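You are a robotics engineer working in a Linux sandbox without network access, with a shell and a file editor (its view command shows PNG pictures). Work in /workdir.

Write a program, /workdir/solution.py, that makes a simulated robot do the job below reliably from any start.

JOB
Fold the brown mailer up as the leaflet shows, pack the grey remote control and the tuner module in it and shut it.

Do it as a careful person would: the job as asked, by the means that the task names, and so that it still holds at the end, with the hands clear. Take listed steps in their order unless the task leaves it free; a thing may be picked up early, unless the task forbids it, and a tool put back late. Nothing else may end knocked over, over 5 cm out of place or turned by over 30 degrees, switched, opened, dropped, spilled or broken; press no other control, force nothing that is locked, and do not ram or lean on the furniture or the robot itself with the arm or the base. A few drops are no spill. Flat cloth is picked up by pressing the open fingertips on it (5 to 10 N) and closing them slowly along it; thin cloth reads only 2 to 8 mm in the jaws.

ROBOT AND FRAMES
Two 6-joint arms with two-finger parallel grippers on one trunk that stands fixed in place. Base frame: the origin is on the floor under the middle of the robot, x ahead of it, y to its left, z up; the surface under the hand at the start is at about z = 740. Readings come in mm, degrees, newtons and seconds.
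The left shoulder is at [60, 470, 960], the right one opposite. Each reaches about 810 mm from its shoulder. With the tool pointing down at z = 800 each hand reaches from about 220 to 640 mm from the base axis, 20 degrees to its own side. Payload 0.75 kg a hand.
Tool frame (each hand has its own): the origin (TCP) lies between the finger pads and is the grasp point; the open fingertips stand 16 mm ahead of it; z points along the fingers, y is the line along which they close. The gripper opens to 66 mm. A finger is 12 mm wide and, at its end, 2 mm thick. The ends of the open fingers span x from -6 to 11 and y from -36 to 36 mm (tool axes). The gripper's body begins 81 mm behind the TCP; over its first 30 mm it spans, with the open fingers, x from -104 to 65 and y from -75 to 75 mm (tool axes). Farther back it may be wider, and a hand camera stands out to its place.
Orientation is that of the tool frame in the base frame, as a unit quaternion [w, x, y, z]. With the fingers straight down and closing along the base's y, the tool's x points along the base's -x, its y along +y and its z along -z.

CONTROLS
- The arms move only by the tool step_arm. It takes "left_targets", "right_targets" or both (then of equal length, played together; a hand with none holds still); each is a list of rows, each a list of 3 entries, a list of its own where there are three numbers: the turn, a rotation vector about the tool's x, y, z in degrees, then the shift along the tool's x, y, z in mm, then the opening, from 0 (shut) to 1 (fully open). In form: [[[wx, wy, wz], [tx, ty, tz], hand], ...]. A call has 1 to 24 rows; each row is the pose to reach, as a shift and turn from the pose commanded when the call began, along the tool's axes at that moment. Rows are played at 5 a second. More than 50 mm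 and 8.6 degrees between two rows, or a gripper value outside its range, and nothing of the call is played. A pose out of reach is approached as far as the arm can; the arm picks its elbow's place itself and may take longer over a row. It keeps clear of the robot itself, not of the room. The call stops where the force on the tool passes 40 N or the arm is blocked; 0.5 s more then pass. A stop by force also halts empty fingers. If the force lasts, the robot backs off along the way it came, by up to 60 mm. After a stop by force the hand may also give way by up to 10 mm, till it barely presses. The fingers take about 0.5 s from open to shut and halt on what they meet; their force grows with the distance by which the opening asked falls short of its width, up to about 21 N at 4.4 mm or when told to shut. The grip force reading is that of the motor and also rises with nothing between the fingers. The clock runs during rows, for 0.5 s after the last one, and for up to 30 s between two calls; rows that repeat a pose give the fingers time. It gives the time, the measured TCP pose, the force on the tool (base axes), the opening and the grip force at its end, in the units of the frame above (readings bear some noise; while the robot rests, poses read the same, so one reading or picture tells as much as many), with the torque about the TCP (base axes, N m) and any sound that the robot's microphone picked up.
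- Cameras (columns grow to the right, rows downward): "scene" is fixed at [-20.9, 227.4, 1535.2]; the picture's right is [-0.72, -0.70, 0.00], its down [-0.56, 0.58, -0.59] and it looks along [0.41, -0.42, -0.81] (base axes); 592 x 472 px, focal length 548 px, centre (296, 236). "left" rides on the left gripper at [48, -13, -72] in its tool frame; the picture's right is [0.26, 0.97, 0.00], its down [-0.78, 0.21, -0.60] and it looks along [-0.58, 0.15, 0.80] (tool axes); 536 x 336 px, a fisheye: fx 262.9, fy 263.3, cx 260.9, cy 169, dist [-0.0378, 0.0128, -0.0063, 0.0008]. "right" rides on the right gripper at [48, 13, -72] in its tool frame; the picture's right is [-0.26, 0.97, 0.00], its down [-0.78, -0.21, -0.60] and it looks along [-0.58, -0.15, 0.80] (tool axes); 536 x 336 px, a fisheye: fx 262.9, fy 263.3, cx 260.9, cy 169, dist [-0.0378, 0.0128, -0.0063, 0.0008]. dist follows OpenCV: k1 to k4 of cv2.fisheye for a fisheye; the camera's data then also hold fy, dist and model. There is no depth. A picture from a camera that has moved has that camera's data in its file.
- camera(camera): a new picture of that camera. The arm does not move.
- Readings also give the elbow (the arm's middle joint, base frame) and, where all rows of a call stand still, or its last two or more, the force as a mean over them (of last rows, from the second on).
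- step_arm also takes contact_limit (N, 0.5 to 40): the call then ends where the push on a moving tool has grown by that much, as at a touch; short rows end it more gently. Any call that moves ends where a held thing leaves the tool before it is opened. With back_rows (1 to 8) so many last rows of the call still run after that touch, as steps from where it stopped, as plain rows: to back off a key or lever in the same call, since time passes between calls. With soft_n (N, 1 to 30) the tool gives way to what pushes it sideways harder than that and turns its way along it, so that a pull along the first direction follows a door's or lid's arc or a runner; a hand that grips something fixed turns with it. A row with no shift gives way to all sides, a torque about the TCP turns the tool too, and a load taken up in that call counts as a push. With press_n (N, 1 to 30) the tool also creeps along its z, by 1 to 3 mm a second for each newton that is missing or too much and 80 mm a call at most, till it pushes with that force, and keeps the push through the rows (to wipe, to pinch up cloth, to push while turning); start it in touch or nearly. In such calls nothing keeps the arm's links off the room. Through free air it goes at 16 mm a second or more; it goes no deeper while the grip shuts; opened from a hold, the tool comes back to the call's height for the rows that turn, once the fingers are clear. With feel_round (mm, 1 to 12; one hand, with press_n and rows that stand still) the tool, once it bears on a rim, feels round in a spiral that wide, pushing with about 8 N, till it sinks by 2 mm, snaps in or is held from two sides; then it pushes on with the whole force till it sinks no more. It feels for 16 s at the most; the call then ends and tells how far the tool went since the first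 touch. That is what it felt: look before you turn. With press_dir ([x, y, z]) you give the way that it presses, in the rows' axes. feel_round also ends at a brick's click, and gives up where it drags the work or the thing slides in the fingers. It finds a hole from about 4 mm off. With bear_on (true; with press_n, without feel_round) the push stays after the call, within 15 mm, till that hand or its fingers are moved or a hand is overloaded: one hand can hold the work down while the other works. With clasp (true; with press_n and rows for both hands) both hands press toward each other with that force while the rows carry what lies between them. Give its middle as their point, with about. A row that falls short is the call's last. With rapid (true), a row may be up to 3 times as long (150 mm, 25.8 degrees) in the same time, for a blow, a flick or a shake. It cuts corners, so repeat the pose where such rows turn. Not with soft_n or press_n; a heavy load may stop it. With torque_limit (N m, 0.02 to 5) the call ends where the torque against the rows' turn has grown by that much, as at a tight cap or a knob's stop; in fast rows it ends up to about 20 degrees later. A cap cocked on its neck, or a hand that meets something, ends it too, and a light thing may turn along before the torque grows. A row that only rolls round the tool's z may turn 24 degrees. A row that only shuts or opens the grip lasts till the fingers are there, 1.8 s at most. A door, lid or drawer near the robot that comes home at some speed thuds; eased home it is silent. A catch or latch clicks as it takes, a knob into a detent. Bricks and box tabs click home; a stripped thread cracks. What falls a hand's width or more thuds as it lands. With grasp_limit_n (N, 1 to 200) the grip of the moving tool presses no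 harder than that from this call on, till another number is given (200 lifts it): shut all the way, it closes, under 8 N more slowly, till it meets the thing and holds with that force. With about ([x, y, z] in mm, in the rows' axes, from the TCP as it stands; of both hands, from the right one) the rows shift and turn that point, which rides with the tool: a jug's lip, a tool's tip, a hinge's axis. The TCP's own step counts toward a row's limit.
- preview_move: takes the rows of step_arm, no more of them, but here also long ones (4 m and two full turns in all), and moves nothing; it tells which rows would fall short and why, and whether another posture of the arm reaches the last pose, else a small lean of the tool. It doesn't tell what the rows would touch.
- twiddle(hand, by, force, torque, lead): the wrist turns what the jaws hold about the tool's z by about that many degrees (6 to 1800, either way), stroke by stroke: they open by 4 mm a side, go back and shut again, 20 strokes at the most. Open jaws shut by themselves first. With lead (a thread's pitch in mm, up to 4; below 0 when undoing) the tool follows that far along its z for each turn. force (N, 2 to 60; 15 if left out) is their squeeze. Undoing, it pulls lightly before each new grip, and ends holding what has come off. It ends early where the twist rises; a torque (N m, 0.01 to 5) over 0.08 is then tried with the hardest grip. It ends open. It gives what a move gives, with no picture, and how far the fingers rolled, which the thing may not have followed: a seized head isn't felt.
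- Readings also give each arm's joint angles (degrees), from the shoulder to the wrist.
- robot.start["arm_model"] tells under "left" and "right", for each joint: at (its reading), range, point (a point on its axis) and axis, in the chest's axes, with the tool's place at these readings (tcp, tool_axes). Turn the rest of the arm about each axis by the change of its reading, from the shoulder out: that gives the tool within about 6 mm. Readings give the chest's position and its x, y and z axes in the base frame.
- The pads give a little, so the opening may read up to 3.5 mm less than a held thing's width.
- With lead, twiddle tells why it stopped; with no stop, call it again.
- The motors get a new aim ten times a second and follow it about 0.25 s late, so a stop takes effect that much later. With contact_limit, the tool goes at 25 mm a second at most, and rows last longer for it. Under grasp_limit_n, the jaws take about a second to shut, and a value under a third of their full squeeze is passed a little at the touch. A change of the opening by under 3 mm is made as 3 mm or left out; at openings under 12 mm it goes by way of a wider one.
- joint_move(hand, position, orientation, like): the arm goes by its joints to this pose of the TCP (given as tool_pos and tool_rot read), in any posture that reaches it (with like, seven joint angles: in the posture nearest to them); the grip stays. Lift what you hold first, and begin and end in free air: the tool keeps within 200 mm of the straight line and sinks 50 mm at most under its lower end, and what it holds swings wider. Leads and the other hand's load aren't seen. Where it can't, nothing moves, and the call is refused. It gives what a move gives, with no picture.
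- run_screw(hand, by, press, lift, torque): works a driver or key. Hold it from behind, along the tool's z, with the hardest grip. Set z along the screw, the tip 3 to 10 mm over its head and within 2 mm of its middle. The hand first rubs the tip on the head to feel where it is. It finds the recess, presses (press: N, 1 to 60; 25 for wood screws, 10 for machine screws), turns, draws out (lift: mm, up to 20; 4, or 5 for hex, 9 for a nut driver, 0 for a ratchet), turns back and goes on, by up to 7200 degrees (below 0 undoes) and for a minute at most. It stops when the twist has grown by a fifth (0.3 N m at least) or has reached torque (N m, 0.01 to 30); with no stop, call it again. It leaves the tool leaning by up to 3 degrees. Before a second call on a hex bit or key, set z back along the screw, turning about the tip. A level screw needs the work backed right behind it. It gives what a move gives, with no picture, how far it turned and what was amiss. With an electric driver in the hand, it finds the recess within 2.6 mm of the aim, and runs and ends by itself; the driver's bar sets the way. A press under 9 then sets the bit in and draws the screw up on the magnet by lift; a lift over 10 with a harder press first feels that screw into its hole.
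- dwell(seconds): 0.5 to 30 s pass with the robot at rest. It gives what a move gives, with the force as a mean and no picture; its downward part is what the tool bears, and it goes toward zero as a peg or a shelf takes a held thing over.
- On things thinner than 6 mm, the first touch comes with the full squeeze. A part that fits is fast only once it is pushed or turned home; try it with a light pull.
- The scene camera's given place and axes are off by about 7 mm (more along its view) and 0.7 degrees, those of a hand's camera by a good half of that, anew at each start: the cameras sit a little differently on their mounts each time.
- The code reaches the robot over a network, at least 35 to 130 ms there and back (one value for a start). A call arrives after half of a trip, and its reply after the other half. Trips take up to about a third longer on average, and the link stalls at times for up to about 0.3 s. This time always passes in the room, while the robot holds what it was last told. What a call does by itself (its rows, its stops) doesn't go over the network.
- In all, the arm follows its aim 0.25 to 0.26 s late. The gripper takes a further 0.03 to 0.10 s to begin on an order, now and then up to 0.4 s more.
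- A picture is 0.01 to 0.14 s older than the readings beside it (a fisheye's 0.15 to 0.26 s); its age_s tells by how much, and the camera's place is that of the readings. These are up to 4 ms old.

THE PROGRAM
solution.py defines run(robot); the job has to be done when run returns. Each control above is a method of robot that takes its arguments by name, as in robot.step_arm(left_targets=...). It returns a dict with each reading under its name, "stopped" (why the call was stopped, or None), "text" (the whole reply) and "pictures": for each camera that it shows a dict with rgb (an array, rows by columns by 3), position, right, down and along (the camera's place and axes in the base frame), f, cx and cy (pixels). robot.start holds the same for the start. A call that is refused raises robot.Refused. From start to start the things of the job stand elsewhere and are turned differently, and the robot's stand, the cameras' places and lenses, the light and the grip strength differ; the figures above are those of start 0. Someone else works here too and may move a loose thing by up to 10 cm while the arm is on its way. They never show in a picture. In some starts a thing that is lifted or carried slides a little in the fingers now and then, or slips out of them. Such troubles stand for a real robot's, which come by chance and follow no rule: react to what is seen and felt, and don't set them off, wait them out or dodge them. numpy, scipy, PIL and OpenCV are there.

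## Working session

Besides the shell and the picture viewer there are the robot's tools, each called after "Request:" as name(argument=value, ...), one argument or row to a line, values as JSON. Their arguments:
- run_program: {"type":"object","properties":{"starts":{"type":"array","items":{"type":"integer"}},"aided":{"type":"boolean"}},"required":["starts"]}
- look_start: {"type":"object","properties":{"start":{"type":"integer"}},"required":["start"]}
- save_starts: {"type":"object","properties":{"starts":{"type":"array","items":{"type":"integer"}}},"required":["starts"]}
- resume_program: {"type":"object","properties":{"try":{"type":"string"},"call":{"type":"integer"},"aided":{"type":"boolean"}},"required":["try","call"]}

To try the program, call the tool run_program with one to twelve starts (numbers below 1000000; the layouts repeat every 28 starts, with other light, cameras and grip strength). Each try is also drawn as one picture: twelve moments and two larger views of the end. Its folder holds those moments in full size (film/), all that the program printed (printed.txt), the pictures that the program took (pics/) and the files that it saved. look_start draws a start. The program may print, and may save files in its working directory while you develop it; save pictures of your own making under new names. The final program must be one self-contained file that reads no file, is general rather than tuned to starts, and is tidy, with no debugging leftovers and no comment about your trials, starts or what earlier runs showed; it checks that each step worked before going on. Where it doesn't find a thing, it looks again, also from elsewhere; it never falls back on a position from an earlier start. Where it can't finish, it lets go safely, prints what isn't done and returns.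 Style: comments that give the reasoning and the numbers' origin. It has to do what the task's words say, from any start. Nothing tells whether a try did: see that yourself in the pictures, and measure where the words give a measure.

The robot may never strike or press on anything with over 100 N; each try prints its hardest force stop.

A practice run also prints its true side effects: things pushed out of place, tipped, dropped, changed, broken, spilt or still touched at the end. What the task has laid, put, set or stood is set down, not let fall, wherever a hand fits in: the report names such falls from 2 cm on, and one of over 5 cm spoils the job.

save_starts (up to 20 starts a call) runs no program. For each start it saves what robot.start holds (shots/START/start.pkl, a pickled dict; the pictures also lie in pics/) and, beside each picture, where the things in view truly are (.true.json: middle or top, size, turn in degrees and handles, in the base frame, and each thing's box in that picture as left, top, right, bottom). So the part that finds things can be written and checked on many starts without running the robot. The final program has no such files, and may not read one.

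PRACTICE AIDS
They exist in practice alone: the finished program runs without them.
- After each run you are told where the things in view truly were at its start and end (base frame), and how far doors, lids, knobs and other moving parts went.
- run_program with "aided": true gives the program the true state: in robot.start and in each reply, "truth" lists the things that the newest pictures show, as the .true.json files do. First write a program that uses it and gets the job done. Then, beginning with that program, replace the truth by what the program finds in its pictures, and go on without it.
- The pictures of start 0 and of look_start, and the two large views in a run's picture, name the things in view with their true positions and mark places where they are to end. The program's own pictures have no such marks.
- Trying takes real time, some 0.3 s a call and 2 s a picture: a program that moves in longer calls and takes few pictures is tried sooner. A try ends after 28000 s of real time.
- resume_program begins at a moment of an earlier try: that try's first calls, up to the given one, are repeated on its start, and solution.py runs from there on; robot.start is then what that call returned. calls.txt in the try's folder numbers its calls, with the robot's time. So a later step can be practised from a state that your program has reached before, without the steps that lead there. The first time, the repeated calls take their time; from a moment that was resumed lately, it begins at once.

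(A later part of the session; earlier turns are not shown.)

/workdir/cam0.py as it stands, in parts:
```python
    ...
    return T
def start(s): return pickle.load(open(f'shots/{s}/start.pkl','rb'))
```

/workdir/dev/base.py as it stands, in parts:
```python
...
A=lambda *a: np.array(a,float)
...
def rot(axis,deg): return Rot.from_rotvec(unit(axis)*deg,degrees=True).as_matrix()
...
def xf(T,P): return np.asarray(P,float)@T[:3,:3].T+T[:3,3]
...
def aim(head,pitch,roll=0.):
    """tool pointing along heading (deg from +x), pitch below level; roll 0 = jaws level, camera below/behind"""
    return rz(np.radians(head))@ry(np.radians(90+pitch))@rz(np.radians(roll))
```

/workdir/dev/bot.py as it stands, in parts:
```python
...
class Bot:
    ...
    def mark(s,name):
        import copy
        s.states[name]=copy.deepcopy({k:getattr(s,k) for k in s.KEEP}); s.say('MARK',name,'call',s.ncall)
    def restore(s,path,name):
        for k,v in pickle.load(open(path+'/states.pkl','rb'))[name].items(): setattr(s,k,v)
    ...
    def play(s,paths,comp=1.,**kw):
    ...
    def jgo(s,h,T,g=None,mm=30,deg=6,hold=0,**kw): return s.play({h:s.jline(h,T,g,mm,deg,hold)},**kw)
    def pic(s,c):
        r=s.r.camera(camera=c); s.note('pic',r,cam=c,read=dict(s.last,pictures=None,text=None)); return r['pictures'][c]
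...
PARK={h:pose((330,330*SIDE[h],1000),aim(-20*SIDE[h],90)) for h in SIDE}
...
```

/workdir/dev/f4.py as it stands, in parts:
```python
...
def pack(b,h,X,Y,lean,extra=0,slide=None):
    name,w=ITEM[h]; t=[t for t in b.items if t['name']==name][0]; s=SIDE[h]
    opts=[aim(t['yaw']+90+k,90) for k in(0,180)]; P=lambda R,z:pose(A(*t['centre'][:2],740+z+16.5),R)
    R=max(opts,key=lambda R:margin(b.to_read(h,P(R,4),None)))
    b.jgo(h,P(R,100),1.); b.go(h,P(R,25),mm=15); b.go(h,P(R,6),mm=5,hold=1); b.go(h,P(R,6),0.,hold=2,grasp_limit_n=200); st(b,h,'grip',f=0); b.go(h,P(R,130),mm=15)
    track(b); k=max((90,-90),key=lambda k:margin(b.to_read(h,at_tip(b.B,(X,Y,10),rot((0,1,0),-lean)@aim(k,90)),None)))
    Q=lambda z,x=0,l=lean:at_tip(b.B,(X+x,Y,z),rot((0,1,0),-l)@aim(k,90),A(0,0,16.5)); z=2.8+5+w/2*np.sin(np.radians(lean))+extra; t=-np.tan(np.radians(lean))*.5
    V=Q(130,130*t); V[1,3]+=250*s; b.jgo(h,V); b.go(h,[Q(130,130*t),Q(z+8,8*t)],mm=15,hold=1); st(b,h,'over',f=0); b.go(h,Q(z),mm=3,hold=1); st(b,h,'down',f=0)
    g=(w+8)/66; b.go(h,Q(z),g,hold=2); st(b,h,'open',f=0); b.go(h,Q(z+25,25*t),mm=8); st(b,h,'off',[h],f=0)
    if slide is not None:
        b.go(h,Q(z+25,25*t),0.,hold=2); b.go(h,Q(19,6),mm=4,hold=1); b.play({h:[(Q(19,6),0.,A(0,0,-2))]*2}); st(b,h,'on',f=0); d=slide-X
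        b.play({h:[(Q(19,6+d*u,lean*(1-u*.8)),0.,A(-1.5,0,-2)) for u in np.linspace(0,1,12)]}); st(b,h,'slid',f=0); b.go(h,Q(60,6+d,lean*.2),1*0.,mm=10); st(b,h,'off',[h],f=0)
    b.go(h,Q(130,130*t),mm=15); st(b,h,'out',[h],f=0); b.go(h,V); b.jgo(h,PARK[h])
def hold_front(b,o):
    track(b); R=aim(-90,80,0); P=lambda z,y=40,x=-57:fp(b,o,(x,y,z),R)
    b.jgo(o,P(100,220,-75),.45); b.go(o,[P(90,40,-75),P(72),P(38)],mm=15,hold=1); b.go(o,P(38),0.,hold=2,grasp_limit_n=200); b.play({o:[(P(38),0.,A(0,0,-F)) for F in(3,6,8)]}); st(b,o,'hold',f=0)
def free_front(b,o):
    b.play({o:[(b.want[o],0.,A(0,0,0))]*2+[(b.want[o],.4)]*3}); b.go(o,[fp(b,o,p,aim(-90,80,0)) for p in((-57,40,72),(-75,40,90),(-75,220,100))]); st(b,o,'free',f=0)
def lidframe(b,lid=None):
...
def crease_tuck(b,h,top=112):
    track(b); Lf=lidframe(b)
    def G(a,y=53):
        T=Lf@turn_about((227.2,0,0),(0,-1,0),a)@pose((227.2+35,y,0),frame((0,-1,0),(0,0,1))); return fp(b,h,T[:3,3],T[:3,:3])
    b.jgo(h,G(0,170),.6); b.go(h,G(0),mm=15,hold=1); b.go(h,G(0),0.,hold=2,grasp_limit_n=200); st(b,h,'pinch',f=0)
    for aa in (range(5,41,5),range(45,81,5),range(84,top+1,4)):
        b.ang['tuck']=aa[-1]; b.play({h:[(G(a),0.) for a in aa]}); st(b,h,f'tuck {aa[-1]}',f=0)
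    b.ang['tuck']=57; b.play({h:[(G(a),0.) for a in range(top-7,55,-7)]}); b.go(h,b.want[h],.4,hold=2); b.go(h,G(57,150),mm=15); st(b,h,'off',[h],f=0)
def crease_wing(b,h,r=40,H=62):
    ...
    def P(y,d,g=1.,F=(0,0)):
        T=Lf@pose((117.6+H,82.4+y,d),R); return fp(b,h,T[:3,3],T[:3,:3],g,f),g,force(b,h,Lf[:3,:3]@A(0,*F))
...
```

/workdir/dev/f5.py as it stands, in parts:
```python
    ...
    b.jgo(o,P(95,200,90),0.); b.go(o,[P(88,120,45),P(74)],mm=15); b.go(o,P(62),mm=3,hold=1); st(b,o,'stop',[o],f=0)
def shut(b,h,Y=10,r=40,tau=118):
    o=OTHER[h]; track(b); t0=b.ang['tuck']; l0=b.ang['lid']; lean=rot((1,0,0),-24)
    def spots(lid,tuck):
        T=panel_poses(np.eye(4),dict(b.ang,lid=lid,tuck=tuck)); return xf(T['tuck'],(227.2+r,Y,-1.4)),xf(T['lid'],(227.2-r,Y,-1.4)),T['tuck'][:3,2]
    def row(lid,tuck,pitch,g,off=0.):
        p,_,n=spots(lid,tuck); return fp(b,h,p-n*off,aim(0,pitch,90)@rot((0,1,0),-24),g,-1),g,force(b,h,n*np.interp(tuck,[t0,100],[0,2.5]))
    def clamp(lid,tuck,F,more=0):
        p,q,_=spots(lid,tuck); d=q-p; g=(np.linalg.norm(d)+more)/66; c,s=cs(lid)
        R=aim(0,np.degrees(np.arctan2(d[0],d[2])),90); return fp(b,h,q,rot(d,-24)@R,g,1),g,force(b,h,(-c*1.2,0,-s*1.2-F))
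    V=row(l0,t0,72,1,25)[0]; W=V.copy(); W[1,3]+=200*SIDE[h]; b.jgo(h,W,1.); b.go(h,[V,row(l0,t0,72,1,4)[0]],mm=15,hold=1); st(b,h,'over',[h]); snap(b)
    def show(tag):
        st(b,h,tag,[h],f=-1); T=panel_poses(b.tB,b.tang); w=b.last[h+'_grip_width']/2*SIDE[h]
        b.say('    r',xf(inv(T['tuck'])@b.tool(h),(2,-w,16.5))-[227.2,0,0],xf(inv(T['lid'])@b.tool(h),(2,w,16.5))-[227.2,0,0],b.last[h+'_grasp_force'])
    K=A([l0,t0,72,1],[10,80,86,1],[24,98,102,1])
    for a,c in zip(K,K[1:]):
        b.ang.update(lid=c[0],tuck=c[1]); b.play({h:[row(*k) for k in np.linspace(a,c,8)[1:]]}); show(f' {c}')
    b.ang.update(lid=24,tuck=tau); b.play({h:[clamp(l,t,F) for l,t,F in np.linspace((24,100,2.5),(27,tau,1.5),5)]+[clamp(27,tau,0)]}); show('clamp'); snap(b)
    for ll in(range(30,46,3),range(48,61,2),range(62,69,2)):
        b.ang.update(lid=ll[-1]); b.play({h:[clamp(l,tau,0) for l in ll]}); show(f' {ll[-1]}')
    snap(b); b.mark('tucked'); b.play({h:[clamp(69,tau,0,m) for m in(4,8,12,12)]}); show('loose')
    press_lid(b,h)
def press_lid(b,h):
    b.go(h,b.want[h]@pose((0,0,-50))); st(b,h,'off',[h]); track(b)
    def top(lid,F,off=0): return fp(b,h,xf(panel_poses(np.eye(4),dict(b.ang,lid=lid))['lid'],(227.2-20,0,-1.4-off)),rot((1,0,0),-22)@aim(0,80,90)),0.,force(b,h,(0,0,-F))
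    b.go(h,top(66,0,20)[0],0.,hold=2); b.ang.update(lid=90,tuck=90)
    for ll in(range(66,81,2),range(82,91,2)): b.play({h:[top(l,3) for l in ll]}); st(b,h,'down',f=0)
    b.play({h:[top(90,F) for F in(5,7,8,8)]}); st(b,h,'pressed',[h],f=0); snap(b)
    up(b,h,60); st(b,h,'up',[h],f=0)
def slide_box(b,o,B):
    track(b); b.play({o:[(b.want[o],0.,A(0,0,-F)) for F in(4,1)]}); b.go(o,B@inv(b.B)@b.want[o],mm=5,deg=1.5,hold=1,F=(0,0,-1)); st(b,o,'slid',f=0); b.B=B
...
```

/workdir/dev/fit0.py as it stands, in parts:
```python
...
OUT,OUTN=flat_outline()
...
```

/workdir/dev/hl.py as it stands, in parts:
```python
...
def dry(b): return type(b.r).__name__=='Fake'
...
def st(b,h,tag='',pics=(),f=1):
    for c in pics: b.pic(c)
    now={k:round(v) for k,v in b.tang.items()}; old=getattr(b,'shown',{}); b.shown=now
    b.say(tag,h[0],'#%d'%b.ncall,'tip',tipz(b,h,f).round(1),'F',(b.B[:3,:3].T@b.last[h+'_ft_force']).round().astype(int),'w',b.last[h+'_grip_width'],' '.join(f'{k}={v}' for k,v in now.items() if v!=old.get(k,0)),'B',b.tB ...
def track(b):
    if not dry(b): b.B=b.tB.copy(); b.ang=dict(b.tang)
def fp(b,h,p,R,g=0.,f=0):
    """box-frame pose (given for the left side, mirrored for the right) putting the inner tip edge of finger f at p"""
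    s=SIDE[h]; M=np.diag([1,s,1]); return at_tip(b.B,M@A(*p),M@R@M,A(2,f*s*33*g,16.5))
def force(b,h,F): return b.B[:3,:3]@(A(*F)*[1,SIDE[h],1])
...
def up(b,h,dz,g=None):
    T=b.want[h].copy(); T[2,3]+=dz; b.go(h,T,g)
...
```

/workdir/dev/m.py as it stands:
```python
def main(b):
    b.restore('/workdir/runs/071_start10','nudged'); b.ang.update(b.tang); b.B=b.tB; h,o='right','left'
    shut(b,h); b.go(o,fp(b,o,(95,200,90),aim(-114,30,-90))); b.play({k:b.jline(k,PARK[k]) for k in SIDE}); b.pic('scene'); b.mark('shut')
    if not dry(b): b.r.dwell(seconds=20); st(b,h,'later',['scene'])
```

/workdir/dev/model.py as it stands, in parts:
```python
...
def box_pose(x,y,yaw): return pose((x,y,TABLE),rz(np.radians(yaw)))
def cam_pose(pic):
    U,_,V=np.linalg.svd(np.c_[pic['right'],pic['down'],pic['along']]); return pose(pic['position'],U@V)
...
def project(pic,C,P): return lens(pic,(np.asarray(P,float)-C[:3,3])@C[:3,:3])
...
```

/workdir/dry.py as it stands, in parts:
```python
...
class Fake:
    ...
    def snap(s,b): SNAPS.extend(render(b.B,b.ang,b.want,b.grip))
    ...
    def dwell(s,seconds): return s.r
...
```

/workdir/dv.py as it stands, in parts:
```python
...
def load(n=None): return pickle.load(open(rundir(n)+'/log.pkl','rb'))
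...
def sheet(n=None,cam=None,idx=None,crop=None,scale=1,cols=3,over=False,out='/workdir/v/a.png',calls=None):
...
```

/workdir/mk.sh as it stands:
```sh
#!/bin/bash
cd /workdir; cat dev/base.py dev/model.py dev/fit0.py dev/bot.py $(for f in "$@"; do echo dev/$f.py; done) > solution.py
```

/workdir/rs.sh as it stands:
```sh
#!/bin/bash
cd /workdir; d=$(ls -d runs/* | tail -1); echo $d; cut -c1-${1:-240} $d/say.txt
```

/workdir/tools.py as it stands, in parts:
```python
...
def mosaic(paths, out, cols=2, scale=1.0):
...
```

View /workdir/v/a.png

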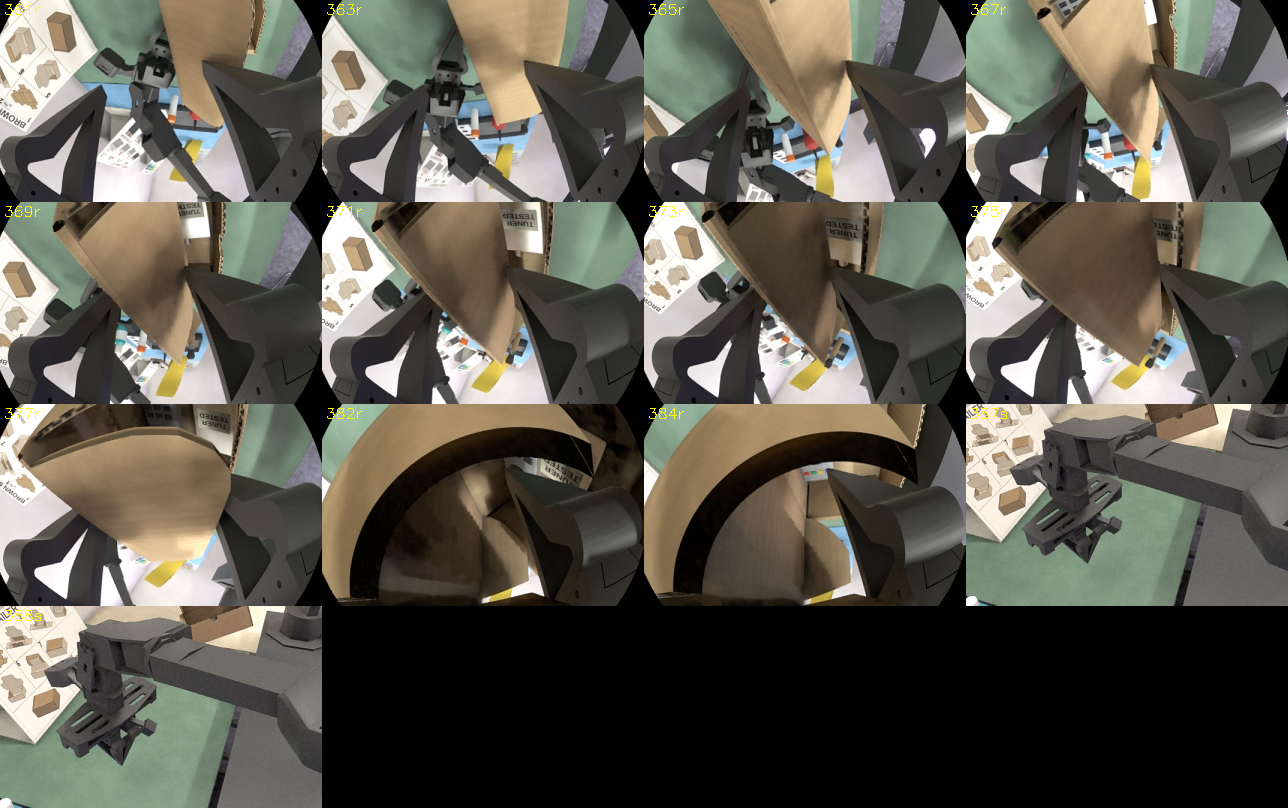

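```bash
cd /workdir && python3 - <<'EOF'
s=open('/workdir/dev/f5.py').read()
i=s.index("    snap(b); b.mark('tucked')"); j=s.index("def press_lid")
s=s[:i]+'''    snap(b); b.mark('tucked'); p0=spots(68,tau)[0]
    def last(lid,F):
        q=spots(lid,tau)[1]; p=A(np.interp(lid,[68,72,80,90],[p0[0],p0[0]-4,-62,-74]),Y,np.interp(lid,[68,90],[p0[2],72])); d=q-p; g=min(np.linalg.norm(d)/66,1)
        return fp(b,h,q,rot(d,-24)@aim(0,np.degrees(np.arctan2(d[0],d[2])),90),g,1),g,force(b,h,(0,0,-F))
    for ll in(range(69,77),range(78,91,2)):
        b.ang.update(lid=ll[-1],tuck=95); b.play({h:[last(l,3) for l in ll]}); show(f' {ll[-1]}')
    b.play({h:[last(90,F) for F in(5,7,9,9)]}); show('pressed'); snap(b); up(b,h,60); show('up')
'''+s[j:]
s=s.replace("r=40,tau=118","r=37,tau=116").replace("[24,98,102,1]","[24,94,102,1]").replace("(24,100,2.5)","(24,96,2.5)")
open('/workdir/dev/f5.py','w').write(s)
EOF
sed -i "s/shut(b,h); b.go(o,fp(b,o,(95,200,90),aim(-114,30,-90)));/b.go(o,fp(b,o,(95,200,90),aim(-114,30,-90))); shut(b,h);/" dev/m.py;  ./mk.sh hl f1 f2 f3 f4 f5 m && python3 dry.py 10 71 nudged | grep -v lroot/back
```

```text
dry ok 14 calls
```

Request:
resume_program(
  try="071_start10",
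  call=358,
  aided=true,
)

```text
start 10: the program ran to its end; ended at 741 s after 28 calls; force stops 0; side effects: none; picture: runs/075_start10/film.png
truly, at the start (base frame, mm): brown mailer middle [372.0, -4.0, 741.0], turned -90.0 degrees; grey remote control middle [371.0, -353.0, 749.0], turned 87.0 degrees; brown mailer inside top [376.0, -3.0, 743.0], turned -90.0 degrees; tuner module middle [395.0, 300.0, 748.0], turned 51.0 degrees; brown mailer right front ear middle [287.0, -119.0, 741.0], turned to -0.0 degrees (shut 90.0, open 0.0); brown mailer right outer wall middle [372.0, -128.0, 741.0], turned to -0.0 degrees (shut 90.0, open 0.0); brown mailer right wall top middle [373.0, -161.0, 741.0], turned to 0.0 degrees (shut 90.0, open 0.0); brown mailer right inner wall middle [373.0, -195.0, 741.0], turned to 0.0 degrees (shut 90.0, open 0.0); brown mailer left front ear middle [285.0, 111.0, 741.0], turned to -0.0 degrees (shut 90.0, open 0.0); brown mailer front wall middle [285.0, -4.0, 741.0], turned to 0.0 degrees (shut 90.0, open 0.0); brown mailer left outer wall middle [371.0, 120.0, 741.0], turned to -0.0 degrees (shut 90.0, open 0.0); brown mailer right back ear middle [458.0, -118.0, 741.0], turned to 0.0 degrees (shut 90.0, open 0.0); brown mailer left wall top middle [370.0, 154.0, 741.0], turned to 0.0 degrees (shut 90.0, open 0.0); brown mailer left inner wall middle [370.0, 188.0, 741.0], turned to 0.0 degrees (shut 90.0, open 0.0); brown mailer back wall middle [459.0, -3.0, 741.0], turned to -0.0 degrees (shut 90.0, open 0.0); brown mailer left back ear middle [456.0, 112.0, 741.0], turned to 0.0 degrees (shut 90.0, open 0.0)
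truly, at the end (base frame, mm): brown mailer middle [370.0, 12.0, 741.0], turned -86.0 degrees; grey remote control middle [402.0, 14.0, 752.0], turned -175.0 degrees; tuner module middle [339.0, 6.0, 751.0], turned 8.0 degrees; lens brush middle [325.0, 377.0, 789.0], turned -90.0 degrees; air blower middle [400.0, 377.0, 796.0], turned -90.0 degrees; swab tube middle [475.0, 377.0, 785.0], turned -90.0 degrees; brown mailer left wall top middle [364.0, 102.0, 802.0], turned to 93.1 degrees (shut 90.0, open 0.0); screen cleaner middle [550.0, 377.0, 792.0], turned -90.0 degrees; brown mailer left lid wing middle [363.0, 93.0, 786.0], turned to 92.1 degrees (shut 90.0, open 0.0); brown mailer left outer wall middle [364.0, 106.0, 772.0], turned to 89.6 degrees (shut 90.0, open 0.0); brown mailer left inner wall middle [364.0, 98.0, 772.0], turned to 86.3 degrees (shut 90.0, open 0.0); brown mailer right wall top middle [376.0, -78.0, 803.0], turned to 83.4 degrees (shut 90.0, open 0.0); brown mailer right front ear middle [344.0, -80.0, 771.0], turned to 89.5 degrees (shut 90.0, open 0.0); brown mailer right lid wing middle [374.0, -69.0, 786.0], turned to 92.1 degrees (shut 90.0, open 0.0); brown mailer right outer wall middle [376.0, -81.0, 772.0], turned to 89.6 degrees (shut 90.0, open 0.0); brown mailer right inner wall middle [376.0, -74.0, 773.0], turned to 95.9 degrees (shut 90.0, open 0.0)
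truly, parts that move: brown mailer right front ear turns from 90 (shut) to 0 (open) degrees: -0 at the start, -0 to 89.5 on the way, 89.5 at the end; brown mailer right outer wall turns from 90 (shut) to 0 (open) degrees: -0 at the start, -0 to 89.6 on the way, 89.6 at the end; brown mailer right wall top turns from 90 (shut) to 0 (open) degrees: 0 at the start, 0 to 83.5 on the way, 83.4 at the end; brown mailer right inner wall turns from 90 (shut) to 0 (open) degrees: 0 at the start, 0 to 95.9 on the way, 95.9 at the end; brown mailer left front ear turns from 90 (shut) to 0 (open) degrees: -0 at the start, -0 to 89.5 on the way, 89.5 at the end; brown mailer front wall turns from 90 (shut) to 0 (open) degrees: 0 at the start, 0 to 90 on the way, 89.1 at the end; brown mailer left outer wall turns from 90 (shut) to 0 (open) degrees: -0 at the start, -0 to 89.6 on the way, 89.6 at the end; brown mailer right back ear turns from 90 (shut) to 0 (open) degrees: 0 at the start, 0 to 89.5 on the way, 89.5 at the end
```

```bash
cd /workdir && ./rs.sh 130 && python3 -c "
from dv import *
sheet(None,cols=4,scale=.6,idx=range(-8,0))"
```

```text
runs/075_start10
over r #362 tip [ 95.4   9.7 214. ] F [ 9 10  1] w 65.8 fearL=90 outerL=90 topL=93 innerL=86 fearR=90 outerR=90 topR=84 innerR=96 
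 [10. 80. 86.  1.] r #364 tip [ -1.2  10.4 170.7] F [-8 -7  2] w 65.8 back=91 lid=13 tuck=82 B [362.   9.] 3
    r [ 27.7 -10.4  -5.2] [ -3.2 -10.4 -37.9] 0.1
 [ 24.  94. 102.   1.] r #366 tip [-21.2  10.2 145.1] F [-10  -7   5] w 66.1 lid=28 tuck=104 B [362.   9.] 3
    r [ 24.2 -10.2  -5.1] [-44.2 -10.2 -25.1] 0.1
STOP stopped in row 6 (right hand): the held thing left the tool; the commanded pose is now the measured one
clamp r #368 tip [-24.5   7.1 129.1] F [1 0 1] w 41.7 lid=34 tuck=112 B [367.  13.] 4
    r [ 29.8 -10.4  -4.6] [-34.3 -10.5  -1.9] 1.9
 45 r #370 tip [-41.8   6.8 104.3] F [4 6 1] w 41.7 lid=50 tuck=107 B [368.  13.] 4
    r [29.9 -9.7 -5.7] [-29.9 -10.1  -1.9] 2.6
 60 r #372 tip [-48.2   6.6  82.1] F [0 3 3] w 41.2 lid=62 tuck=105 B [369.  13.] 4
    r [30.2 -9.3 -5.8] [-26.6  -9.9  -2.6] 1.0
 68 r #374 tip [-49.9   6.4  67.2] F [0 1 4] w 41.4 lid=70 tuck=103 B [369.  13.] 4
    r [30.  -9.  -4.9] [-26.2  -9.8  -3.3] 1.7
MARK tucked call 374
 76 r #376 tip [-55.6  11.9  65.6] F [-3 -3  3] w 43.4 front=89 lid=80 tuck=98 B [370.  12.] 4
    r [ 14.5 -13.4  -9.8] [-31.1 -13.9  -3.8] 0.0
 90 r #378 tip [-66.7  10.9  81.5] F [-6 -8 16] w 57.1 topR=83 back=90 lid=84 tuck=95 B [371.  14.] 4
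    r [ -6.4 -14.1 -22.8] [-33.8 -14.6  -4.3] 0.0
pressed r #380 tip [-66.6  12.1  80.5] F [-3 -5 23] w 57.1  B [371.  14.] 4
    r [ -5.1 -15.3 -23. ] [-33.8 -14.5  -4.1] 0.0
up r #382 tip [-74.7  11.5 128.4] F [ 1  0 -5] w 58.2 lid=83 B [370.  12.] 4
    r [-52.7 -12.6 -30.5] [-22.9 -13.8 -47.8] 0.0
MARK shut call 384
later r #385 tip [-43.6 367.3 244.6] F [6 2 0] w 58.2  B [370.  12.] 4
```

View /workdir/v/a.png

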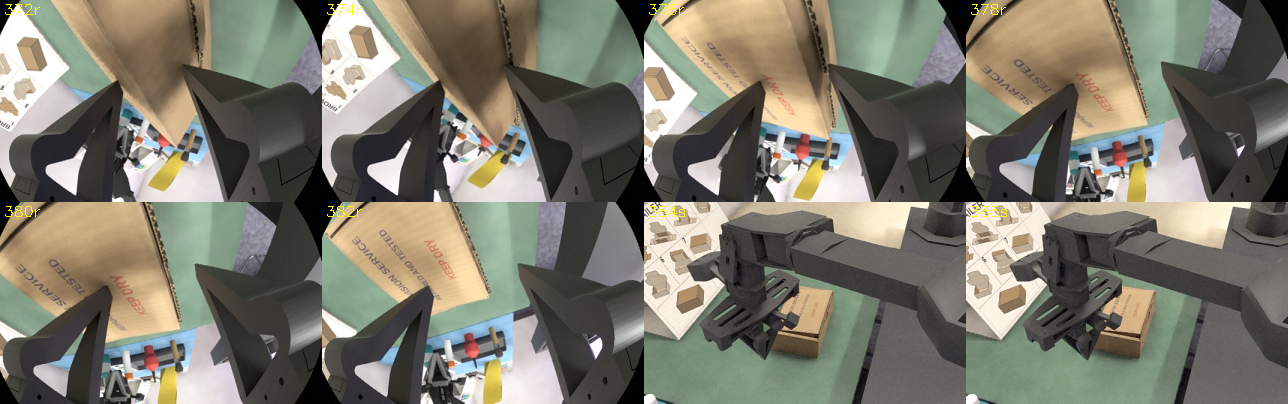

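```bash
cd /workdir && cat runs/066_start10/solution.py | tail -8 | cut -c1-330; python3 - <<'EOF'
s=open('/workdir/dev/f4.py').read()
s=s.replace("R=aim(-90,80,0); P=lambda z,y=40,x=-57","R=aim(-90,85,0); P=lambda z,y=28,x=-57").replace("P(90,40,-75)","P(90,28,-75)").replace("aim(-90,80,0)) for p in((-57,40,72),(-75,40,90)","aim(-90,85,0)) for p in((-57,28,72),(-75,28,90)")
open('/workdir/dev/f4.py','w').write(s)
s=open('/workdir/dev/f5.py').read()
s=s.replace("r=37,tau=116","r=39,tau=130").replace("[24,94,102,1]","[22,93,102,1]").replace("np.linspace((24,96,2.5),(27,tau,1.5),5)]+[clamp(27,tau,0)]","np.linspace((22,96,2.5),(24,tau,1.5),8)]+[clamp(24,tau,0)]").replace("range(30,46,3)","range(27,46,3)")
open('/workdir/dev/f5.py','w').write(s)
EOF
```

```text
    for aa in (range(-20,41,6),range(46,95,6),range(100,143,6)):
        b.ang['wing'+LR[h]]=aa[-1]; b.play({h:[Q(a) for a in aa]}); st(b,h,f'wing {aa[-1]}',f=f)
    b.play({h:[P(-32,1.4+33*g,g) for g in (.8,.6,.4,.2,.1,0,0,0)]},grasp_limit_n=10); st(b,h,'flat',[h],f=f)
    b.play({h:[P(-32,1.4+33*g,g) for g in (.3,.6,1)]+[P(y,d) for y,d in((-20,42),(0,45),(20,42),(40,40),(70,40))]},grasp_limit_n=200); b.ang['wing'+LR[h]]=87; st(b,h,'off',[h],f=f)
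def main(b):
    b.restore('/workdir/runs/062_start10','free'); b.ang.update(b.tang); h,o='right','left'; track(b)
    b.items=[dict(name='grey remote control',centre=[371,-353],yaw=87),dict(name='tuner module',centre=[395,300],yaw=51)]
    pack(b,'left',16,0,22,0,-24); b.mark('tuner'); pack(b,'right',28,0,27,3); b.mark('packed')
```

```bash
cd /workdir && cat > dev/m.py <<'EOF'
def main(b):
    b.restore('/workdir/runs/062_start10','free'); b.ang.update(b.tang); b.B=b.tB; h,o='right','left'; track(b)
    b.items=[dict(name='grey remote control',centre=[371,-353],yaw=87),dict(name='tuner module',centre=[395,300],yaw=51)]
    pack(b,'left',16,0,22,0,-15); b.mark('tuner'); pack(b,'right',28,0,27,3); b.mark('packed')
    hold_front(b,o); slide_box(b,o,box_pose(360,0,0)); b.play({o:[(b.want[o],0.,A(0,0,-F)) for F in(3,6,8)]}); crease_tuck(b,h); b.mark('tuck'); crease_wing(b,h); b.mark('wingR'); free_front(b,o); h,o=o,h
    b.jgo(o,PARK[o]); hold_front(b,o); crease_wing(b,h); b.jgo(h,PARK[h]); free_front(b,o); b.pic('right'); b.mark('wings')
    shut(b,o); b.jgo(o,PARK[o]); b.pic('scene'); b.mark('shut')
    if not dry(b): b.r.dwell(seconds=20); st(b,h,'later',['scene'])
EOF
./mk.sh hl f1 f2 f3 f4 f5 m && python3 dry.py 10 62 free
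```

```text
275 ['pack:541', 'main:616'] 3 lroot/front:-1@0 
276 ['pack:541', 'main:616'] 4 lroot/front:1@0 
279 ['pack:543', 'main:616'] 7 lbody/lid:3@6 
280 ['pack:543', 'main:616'] 2 lbody/lid:3@0 
281 ['pack:544', 'main:616'] 12 lbody/lid:-1@11 
282 ['pack:544', 'main:616'] 5 lbody/lid:-1@0 lbody/tuck:1@4 
297 ['pack:541', 'main:616'] 3 rroot/front:5@0 
316 ['crease_tuck:560', 'main:617'] 8 rroot/wingR:-1@7 
317 ['crease_tuck:561', 'main:617'] 8 rroot/wingR:0@0 
327 ['crease_wing:570', 'main:617'] 8 rroot/wingR:3@6 rroot/lid:3@6 
344 ['crease_wing:570', 'main:618'] 8 lroot/wingL:3@6 lroot/lid:3@6 
dry ok 86 calls
```

```bash
cd /workdir && sed -i 's/lean\*(1-u\*.8)/lean*(1-u*.2)/; s/Q(60,6+d,lean\*.2)/Q(60,d-2,lean*.8)/' dev/f4.py && ./mk.sh hl f1 f2 f3 f4 f5 m && python3 dry.py 10 62 free | head -5
```

```text
275 ['pack:541', 'main:616'] 3 lroot/front:-1@0 
276 ['pack:541', 'main:616'] 4 lroot/front:1@0 
279 ['pack:543', 'main:616'] 7 lbody/lid:3@6 
280 ['pack:543', 'main:616'] 2 lbody/lid:3@0 
281 ['pack:544', 'main:616'] 12 lbody/lid:3@0 
```

Request:
resume_program(
  try="062_start10",
  call=266,
  aided=true,
)

```text
start 10: the program ran to its end; ended at 728 s after 113 calls; force stops 0; side effects: none; picture: runs/076_start10/film.png
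truly, at the start (base frame, mm): brown mailer middle [372.0, -4.0, 741.0], turned -90.0 degrees; grey remote control middle [371.0, -353.0, 749.0], turned 87.0 degrees; brown mailer inside top [376.0, -3.0, 743.0], turned -90.0 degrees; tuner module middle [395.0, 300.0, 748.0], turned 51.0 degrees; brown mailer right front ear middle [287.0, -119.0, 741.0], turned to -0.0 degrees (shut 90.0, open 0.0); brown mailer right outer wall middle [372.0, -128.0, 741.0], turned to -0.0 degrees (shut 90.0, open 0.0); brown mailer right wall top middle [373.0, -161.0, 741.0], turned to 0.0 degrees (shut 90.0, open 0.0); brown mailer right inner wall middle [373.0, -195.0, 741.0], turned to 0.0 degrees (shut 90.0, open 0.0); brown mailer left front ear middle [285.0, 111.0, 741.0], turned to -0.0 degrees (shut 90.0, open 0.0); brown mailer front wall middle [285.0, -4.0, 741.0], turned to 0.0 degrees (shut 90.0, open 0.0); brown mailer left outer wall middle [371.0, 120.0, 741.0], turned to -0.0 degrees (shut 90.0, open 0.0); brown mailer right back ear middle [458.0, -118.0, 741.0], turned to 0.0 degrees (shut 90.0, open 0.0); brown mailer left wall top middle [370.0, 154.0, 741.0], turned to 0.0 degrees (shut 90.0, open 0.0); brown mailer left inner wall middle [370.0, 188.0, 741.0], turned to 0.0 degrees (shut 90.0, open 0.0); brown mailer back wall middle [459.0, -3.0, 741.0], turned to -0.0 degrees (shut 90.0, open 0.0); brown mailer left back ear middle [456.0, 112.0, 741.0], turned to 0.0 degrees (shut 90.0, open 0.0)
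truly, at the end (base frame, mm): brown mailer middle [345.0, -3.0, 741.0], turned -92.0 degrees; grey remote control middle [377.0, -2.0, 760.0], turned 178.0 degrees; tuner module middle [336.0, -4.0, 751.0], turned -2.0 degrees; lens brush middle [325.0, 377.0, 789.0], turned -90.0 degrees; air blower middle [400.0, 377.0, 796.0], turned -90.0 degrees; swab tube middle [475.0, 377.0, 785.0], turned -90.0 degrees; brown mailer right lid wing middle [349.0, -107.0, 831.0], turned to -6.9 degrees (shut 90.0, open 0.0); brown mailer right wall top middle [342.0, -93.0, 802.0], turned to 94.5 degrees (shut 90.0, open 0.0); screen cleaner middle [550.0, 377.0, 792.0], turned -90.0 degrees; brown mailer left wall top middle [348.0, 87.0, 802.0], turned to 93.3 degrees (shut 90.0, open 0.0); brown mailer left lid wing middle [343.0, 78.0, 809.0], turned to 92.3 degrees (shut 90.0, open 0.0); brown mailer right outer wall middle [341.0, -96.0, 772.0], turned to 89.6 degrees (shut 90.0, open 0.0); brown mailer left outer wall middle [348.0, 91.0, 772.0], turned to 89.6 degrees (shut 90.0, open 0.0); brown mailer right front ear middle [310.0, -92.0, 771.0], turned to 89.5 degrees (shut 90.0, open 0.0); brown mailer right inner wall middle [342.0, -89.0, 772.0], turned to 84.8 degrees (shut 90.0, open 0.0); caddy middle [430.0, 533.0, 754.0], turned -90.0 degrees
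truly, parts that move: brown mailer right front ear turns from 90 (shut) to 0 (open) degrees: -0 at the start, -0 to 89.5 on the way, 89.5 at the end; brown mailer right outer wall turns from 90 (shut) to 0 (open) degrees: -0 at the start, -0 to 89.6 on the way, 89.6 at the end; brown mailer right wall top turns from 90 (shut) to 0 (open) degrees: 0 at the start, 0 to 94.5 on the way, 94.5 at the end; brown mailer right inner wall turns from 90 (shut) to 0 (open) degrees: 0 at the start, 0 to 95.6 on the way, 84.8 at the end; brown mailer left front ear turns from 90 (shut) to 0 (open) degrees: -0 at the start, -0 to 89.5 on the way, 89.5 at the end; brown mailer front wall turns from 90 (shut) to 0 (open) degrees: 0 at the start, 0 to 91.3 on the way, 89.2 at the end; brown mailer left outer wall turns from 90 (shut) to 0 (open) degrees: -0 at the start, -0 to 89.6 on the way, 89.6 at the end; brown mailer right back ear turns from 90 (shut) to 0 (open) degrees: 0 at the start, 0 to 89.5 on the way, 89.5 at the end
```

```bash
cd /workdir && ./rs.sh 110 | tail -42 && python3 -c "
from dv import *
sheet(None,cols=4,scale=.6,idx=[1,2,-9,-8,-6,-4,-3,-1])"
```

```text
behind r #324 tip [ 74.4 119.5 122.4] F [-7 -3  4] w 66.1  B [362.   3.] 1
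wing 40 r #325 tip [ 32.2 115.6 120.3] F [10  0 -6] w 65.5 back=91 lid=5 wingR=20 B [361.   2.] 0
wing 94 r #326 tip [ 31.   92.3 123.9] F [-3 -9  3] w 65.2 front=91 lid=7 wingR=36 B [361.   3.] 1
wing 142 r #327 tip [ 49.4  65.5 124.4] F [ -4 -10   3] w 65.5 lid=8 wingR=28 B [362.   7.] 3
flat r #329 tip [ 59.9  53.5 122. ] F [ 7  1 -3] w 0.0 front=90 lid=4 tuck=52 wingR=24 B [361.   7.] 3
off r #331 tip [ 17.3 149.7 123.7] F [ 6  2 -6] w 66.1 lid=1 wingR=16 B [349.  -2.] -2
MARK wingR call 331
free l #333 tip [-74.5 219.1  99.7] F [ 5 -6 -2] w 26.0 lid=0 B [353.   0.] -1
hold r #338 tip [-55.2  28.9  37.1] F [ 1  3 16] w 2.2 topL=93 tuck=51 B [356.   0.] -1
behind l #341 tip [ 72.3 120.4 122.4] F [-4  2  3] w 66.1  B [356.   0.] -1
wing 40 l #342 tip [ 30.5 117.3 119.6] F [ 8  0 -6] w 65.5 front=91 lid=5 wingL=23 B [356.   0.] -1
wing 94 l #343 tip [ 15.8  84.1 123.1] F [-4  5  2] w 65.8 lid=2 wingL=93 B [356.   0.] -1
wing 142 l #344 tip [ 29.7  52.6 125.1] F [-6  4  3] w 66.1 front=90 back=90 lid=-2 wingL=141 B [356.   0.] -1
flat l #346 tip [ 45.4  49.1 120.2] F [ 6 -3 -1] w 7.0 lid=1 wingL=172 B [356.   0.] -1
off l #348 tip [ 13.7 153.6 122.9] F [ 5 -3 -6] w 66.1 lid=-1 wingL=92 B [356.   0.] -1
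free r #351 tip [-75.3 218.1  98.9] F [ 5  5 -1] w 26.0  B [356.  -1.] -1
MARK wings call 352
over r #355 tip [ 94.5   8.8 218.1] F [7 9 2] w 66.1 lid=0 tuck=52 B [356.  -1.] -1
 [10. 80. 86.  1.] r #357 tip [ -3.7  10.  171.2] F [-5 -5  2] w 65.8 back=91 lid=13 tuck=81 B [356.  -1.] -1
    r [ 30.3 -10.   -5.2] [ -2.2 -10.  -35.6] 0.0
 [ 22.  93. 102.   1.] r #359 tip [-21.   12.6 145.4] F [-8 -6  3] w 66.1 lid=21 tuck=104 B [356.  -1.] -1
    r [ 37.8 -12.7  -5. ] [-41.6 -12.9 -16.9] 0.2
STOP stopped in row 10 (right hand): the held thing left the tool; the commanded pose is now the measured one
clamp r #361 tip [-12.    8.5 125.9] F [3 1 1] w 35.3 lid=18 tuck=139 B [348.   1.] -1
    r [ 44.6 -10.4  -5.1] [-43.5 -10.3   0.3] 1.8
 45 r #363 tip [-25.1   8.2 106.8] F [5 7 2] w 35.8 innerR=95 lid=30 tuck=142 wingR=12 B [345.   2.] -2
    r [ 50.3 -11.2  -4.9] [-43.2 -10.9   0. ] 3.0
 60 r #365 tip [-34.9   7.5  82.7] F [2 1 6] w 36.4 topR=92 innerR=88 lid=48 wingR=3 B [344.   2.] -2
    r [ 50.5 -10.7  -3.7] [-46.6 -10.3  -1.3] 3.7
 68 r #367 tip [-37.6   7.1  68.8] F [1 1 6] w 36.1 topR=94 innerR=86 lid=60 wingR=-5 B [344.   2.] -2
    r [ 48.9 -10.3  -3.4] [-47.7  -9.7  -1.8] 2.7
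MARK tucked call 367
 76 r #369 tip [-52.1   9.7  71. ] F [-4 -6  7] w 42.0 lid=69 tuck=135 wingR=-12 B [344.   0.] -2
    r [ 29.7 -11.2  -4. ] [-50.9  -9.7  -2.6] 5.2
 90 r #371 tip [-70.4  10.3  74. ] F [-4 -6 12] w 60.5 innerR=85 front=89 lid=89 tuck=91 wingR=-26 B [346.  -1
    r [-11.4 -10.1  -4.8] [-55.2  -9.   -4.8] 0.4
pressed r #373 tip [-69.4  11.9  72.9] F [ 0  2 12] w 59.6 outerR=89 B [347.  -1.] -1
    r [-10.4 -11.7  -4.8] [-54.3  -9.7  -4.5] 0.1
up r #375 tip [-73.3  11.3 126.5] F [-1  0 -5] w 60.2 outerR=90 lid=61 tuck=104 wingR=-7 B [345.  -3.] -2
    r [ -6.9 -10.2 -22.1] [-33.2  -9.1 -22.3] 0.0
MARK shut call 377
later l #378 tip [-23.5 364.3 245.3] F [0 1 0] w 66.1  B [345.  -3.] -2
```

View /workdir/v/a.png

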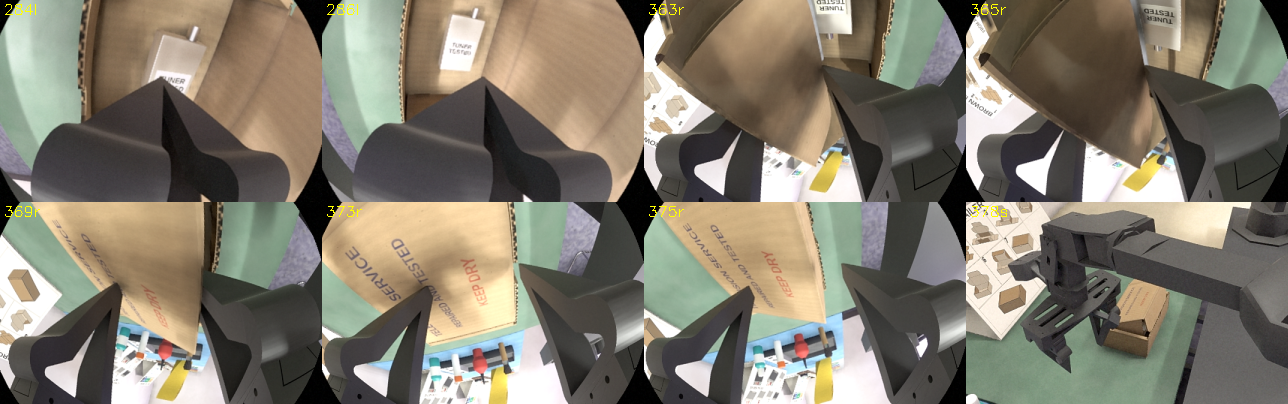

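```bash
cd /workdir && cat tools.py && python3 - <<'EOF'
from dv import *
ims=[]
for s in (0,1,4,6,7,8,13,18,19,25,27,31):
    st=pickle.load(open(f'shots/{s}/start.pkl','rb')); im=st['pictures']['scene']['rgb'][...,::-1].copy(); cv2.putText(im,str(s),(5,25),0,.9,(0,255,255),2); ims.append(cv2.resize(im,(414,330),interpolation=cv2.INTER_AREA))
mosaic(ims,'v/a.png',4,1)
EOF
```

```text
import cv2, numpy as np, sys
def mosaic(paths, out, cols=2, scale=1.0):
    ims=[cv2.imread(p) if isinstance(p,str) else p for p in paths]
    ims=[cv2.resize(i,None,fx=scale,fy=scale,interpolation=cv2.INTER_CUBIC if scale>1 else cv2.INTER_AREA) for i in ims]
    h=max(i.shape[0] for i in ims); w=max(i.shape[1] for i in ims)
    rows=(len(ims)+cols-1)//cols
    M=np.zeros((rows*h,cols*w,3),np.uint8)
    for k,i in enumerate(ims):
        M[(k//cols)*h:(k//cols)*h+i.shape[0],(k%cols)*w:(k%cols)*w+i.shape[1]]=i
    cv2.imwrite(out,M)
if __name__=='__main__':
    mosaic(sys.argv[4:],sys.argv[1],int(sys.argv[2]),float(sys.argv[3]))
```

View /workdir/v/a.png

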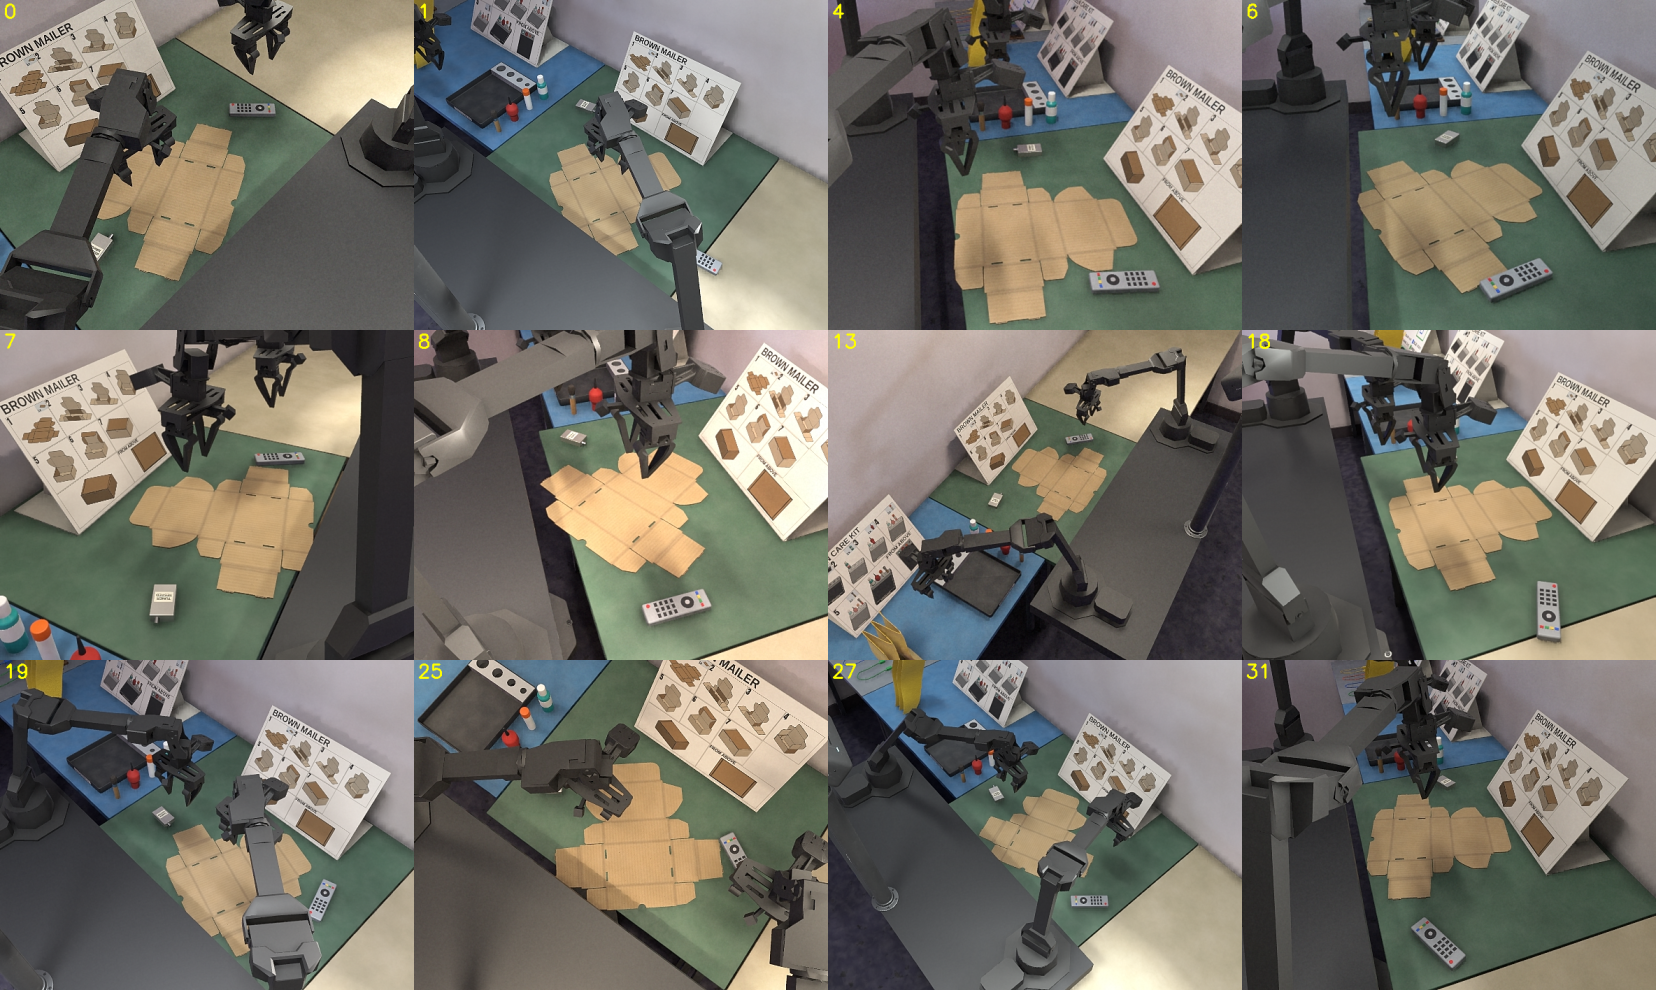

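```bash
cd /workdir && python3 - <<'EOF'
from dv import *
for s in range(28):
    T={}
    for f in glob.glob(f'shots/{s}/pics/*.true.json'):
        j=json.load(open(f))
        for t in (j['things'] if isinstance(j,dict) else j): T[t['name']]=t
    if s==0: print([k for k in T if 'mailer ' not in k]); print([v for k,v in T.items() if 'leaflet' in k or 'remote' in k or 'tuner' in k])
    g=lambda n:' '.join('%4d'%v for v in(*T[n].get('centre',T[n].get('top'))[:2],T[n]['yaw'])) if n in T else '     -        '
    st=pickle.load(open(f'shots/{s}/start.pkl','rb'))
    print('%2d'%s,g('brown mailer'),'|',g('grey remote control'),'|',g('tuner module'),'|',[g(k) for k in T if 'leaflet' in k][:1],g('air blower')[:9],np.round(st['left_tool_pos']).astype(int),np.round(st['right_tool_pos']).astype(int))
EOF
```

```text
['brown mailer', 'grey remote control', 'tuner module']
[{'name': 'grey remote control', 'centre': [426.0, -423.0, 749.0], 'size': [42.0, 132.0, 17.0], 'yaw': -47.0, 'tilt': 0, 'foot_top_z': [740.0, 757.0], 'box': [-22, 38, 23, 115]}, {'name': 'tuner module', 'centre': [397.0, 141.0, 748.0], 'size': [40.0, 80.0, 17.0], 'yaw': -163.0, 'tilt': 0, 'foot_top_z': [740.0, 757.0], 'box': [309, 86, 376, 126]}]
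 0  361 -106  -63 |  426 -423  -47 |  397  141 -163 | []      -    [352  10 966] [ 363 -337 1007]
 1  330   71 -116 |  354 -310 -173 |  609  355 -167 | []  400  527 [289 749 962] [ 283  -56 1062]
 2  333   73 -105 |  523 -306  141 |  509  319  180 | []      -    [ 358  216 1062] [345 -68 976]
 3  341   79 -105 |  311 -274 -155 |  520  322   24 | []      -    [ 338  246 1024] [ 395 -129  973]
 4  367   23  -96 |  560 -171 -102 |  483  320   82 | []  450  477 [ 395  269 1023] [ 277  -76 1036]
 5  357   -5  -59 |  460 -317   11 |  500  271  139 | []      -    [ 317  155 1034] [ 314 -160 1032]
 6  336   -3  -71 |  463 -222  -77 |  455  307  -47 | []      -    [ 365  202 1017] [ 263 -117 1070]
 7  319   57  -76 |  361 -206  -60 |  379  362   26 | []      -    [389 215 967] [347 -64 980]
 8  372 -133  -59 |  409 -410   88 |  347  184 -135 | []      -    [ 288   12 1053] [ 352 -314 1073]
 9  333   26  -90 |  506 -238  109 |  360  407    8 | []      -    [ 374  186 1021] [ 346  -66 1019]
10  372   -4  -90 |  371 -353   87 |  395  300   51 | []      -    [ 268  110 1069] [ 325 -138 1059]
11  340   21  -67 |  476 -299  159 |  535  278  138 | []  400  427 [ 319  723 1007] [ 332 -118 1038]
12  354  -31 -109 |  353 -326  -74 |  350  244  -54 | []      -    [ 281   62 1048] [ 434 -292  968]
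13  349  -31  -90 |  447 -281  134 |  579  234 -170 | [' 745  783  -90']      -    [418 765 996] [ 376 -180 1000]
14  330    7  -72 |  467 -293 -180 |  473  278 -141 | []      -    [ 332  118 1000] [ 318 -154 1062]
15  327  -54  -61 |  447 -406 -172 |  463  268  -93 | []      -    [ 277   82 1066] [ 316 -158 1067]
16  347  -30  -86 |  384 -312   68 |  364  293  118 | []  400  427 [376 180 973] [ 323 -141 1062]
17  354  -12  -89 |  323 -406  -30 |  577  223  -29 | []  400  427 [350 684 957] [ 422 -288  992]
18  395 -142  -91 |  502 -474  -29 |  518  158  179 | []      -    [287  -2 944] [ 338 -287  980]
19  332  -49 -109 |  504 -293  107 |  378  244  178 | []      -    [ 339   98 1006] [ 310 -168 1060]
20  378 -158  -57 |  566 -400   11 |  533  161   36 | []      -    [ 347   63 1000] [ 403 -402  970]
21  350   24  -71 |  460 -251 -175 |  499  290 -105 | []      -    [ 379  233 1013] [ 380 -171  991]
22  359   17  -90 |  557 -242   47 |  488  243  155 | []      -    [369 194 995] [ 378 -178  998]
23  363    8  -93 |  320 -305   74 |  341  328  125 | []      -    [364 205 992] [ 331 -122 1036]
24  350 -128  -67 |  484 -343  114 |  566  190   25 | []  400  377 [ 378  644 1038] [ 441 -295 1026]
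25  335 -102  -50 |  503 -306  152 |  361  227   34 | []      -    [ 350   38 1022] [ 371 -315 1045]
26  353   32  -97 |  506 -212   44 |  545  254   46 | []      -    [ 267  110 1073] [ 324 -137 1017]
27  352 -115  -65 |  347 -419 -129 |  386  183  -13 | []      -    [351  22 995] [ 453 -358  996]
```

```bash
cd /workdir && cat > top.py <<'EOF'
from dv import *
def rect(pic,C=None,x0=180,x1=820,y0=-560,y1=520,k=.33,z=740):
    C=cam_pose(pic) if C is None else C
    X,Y=np.meshgrid(np.arange(x1,x0,-1/k),np.arange(y1,y0,-1/k),indexing='ij'); uv=project(pic,C,np.stack([X,Y,0*X+z],-1)).astype(np.float32)
    return cv2.remap(pic['rgb'],uv[...,0],uv[...,1],cv2.INTER_LINEAR),lambda P:np.c_[(y1-np.asarray(P)[:,1])*k,(x1-np.asarray(P)[:,0])*k]
if __name__=='__main__':
    ims=[]
    for s in range(28):
        st=pickle.load(open(f'shots/{s}/start.pkl','rb')); im,f=rect(st['pictures']['scene']); im=im[...,::-1].copy()
        for u in f(xf(box_pose(372,0,0),np.c_[OUT,0*OUT[:,0]])).astype(int): cv2.circle(im,tuple(u),0,(0,0,255),1)
        cv2.putText(im,str(s),(5,20),0,.7,(0,255,255),2); ims.append(im)
    mosaic(ims,'v/a.png',5,1)
EOF
python3 top.py
```

```text
(no output)
```

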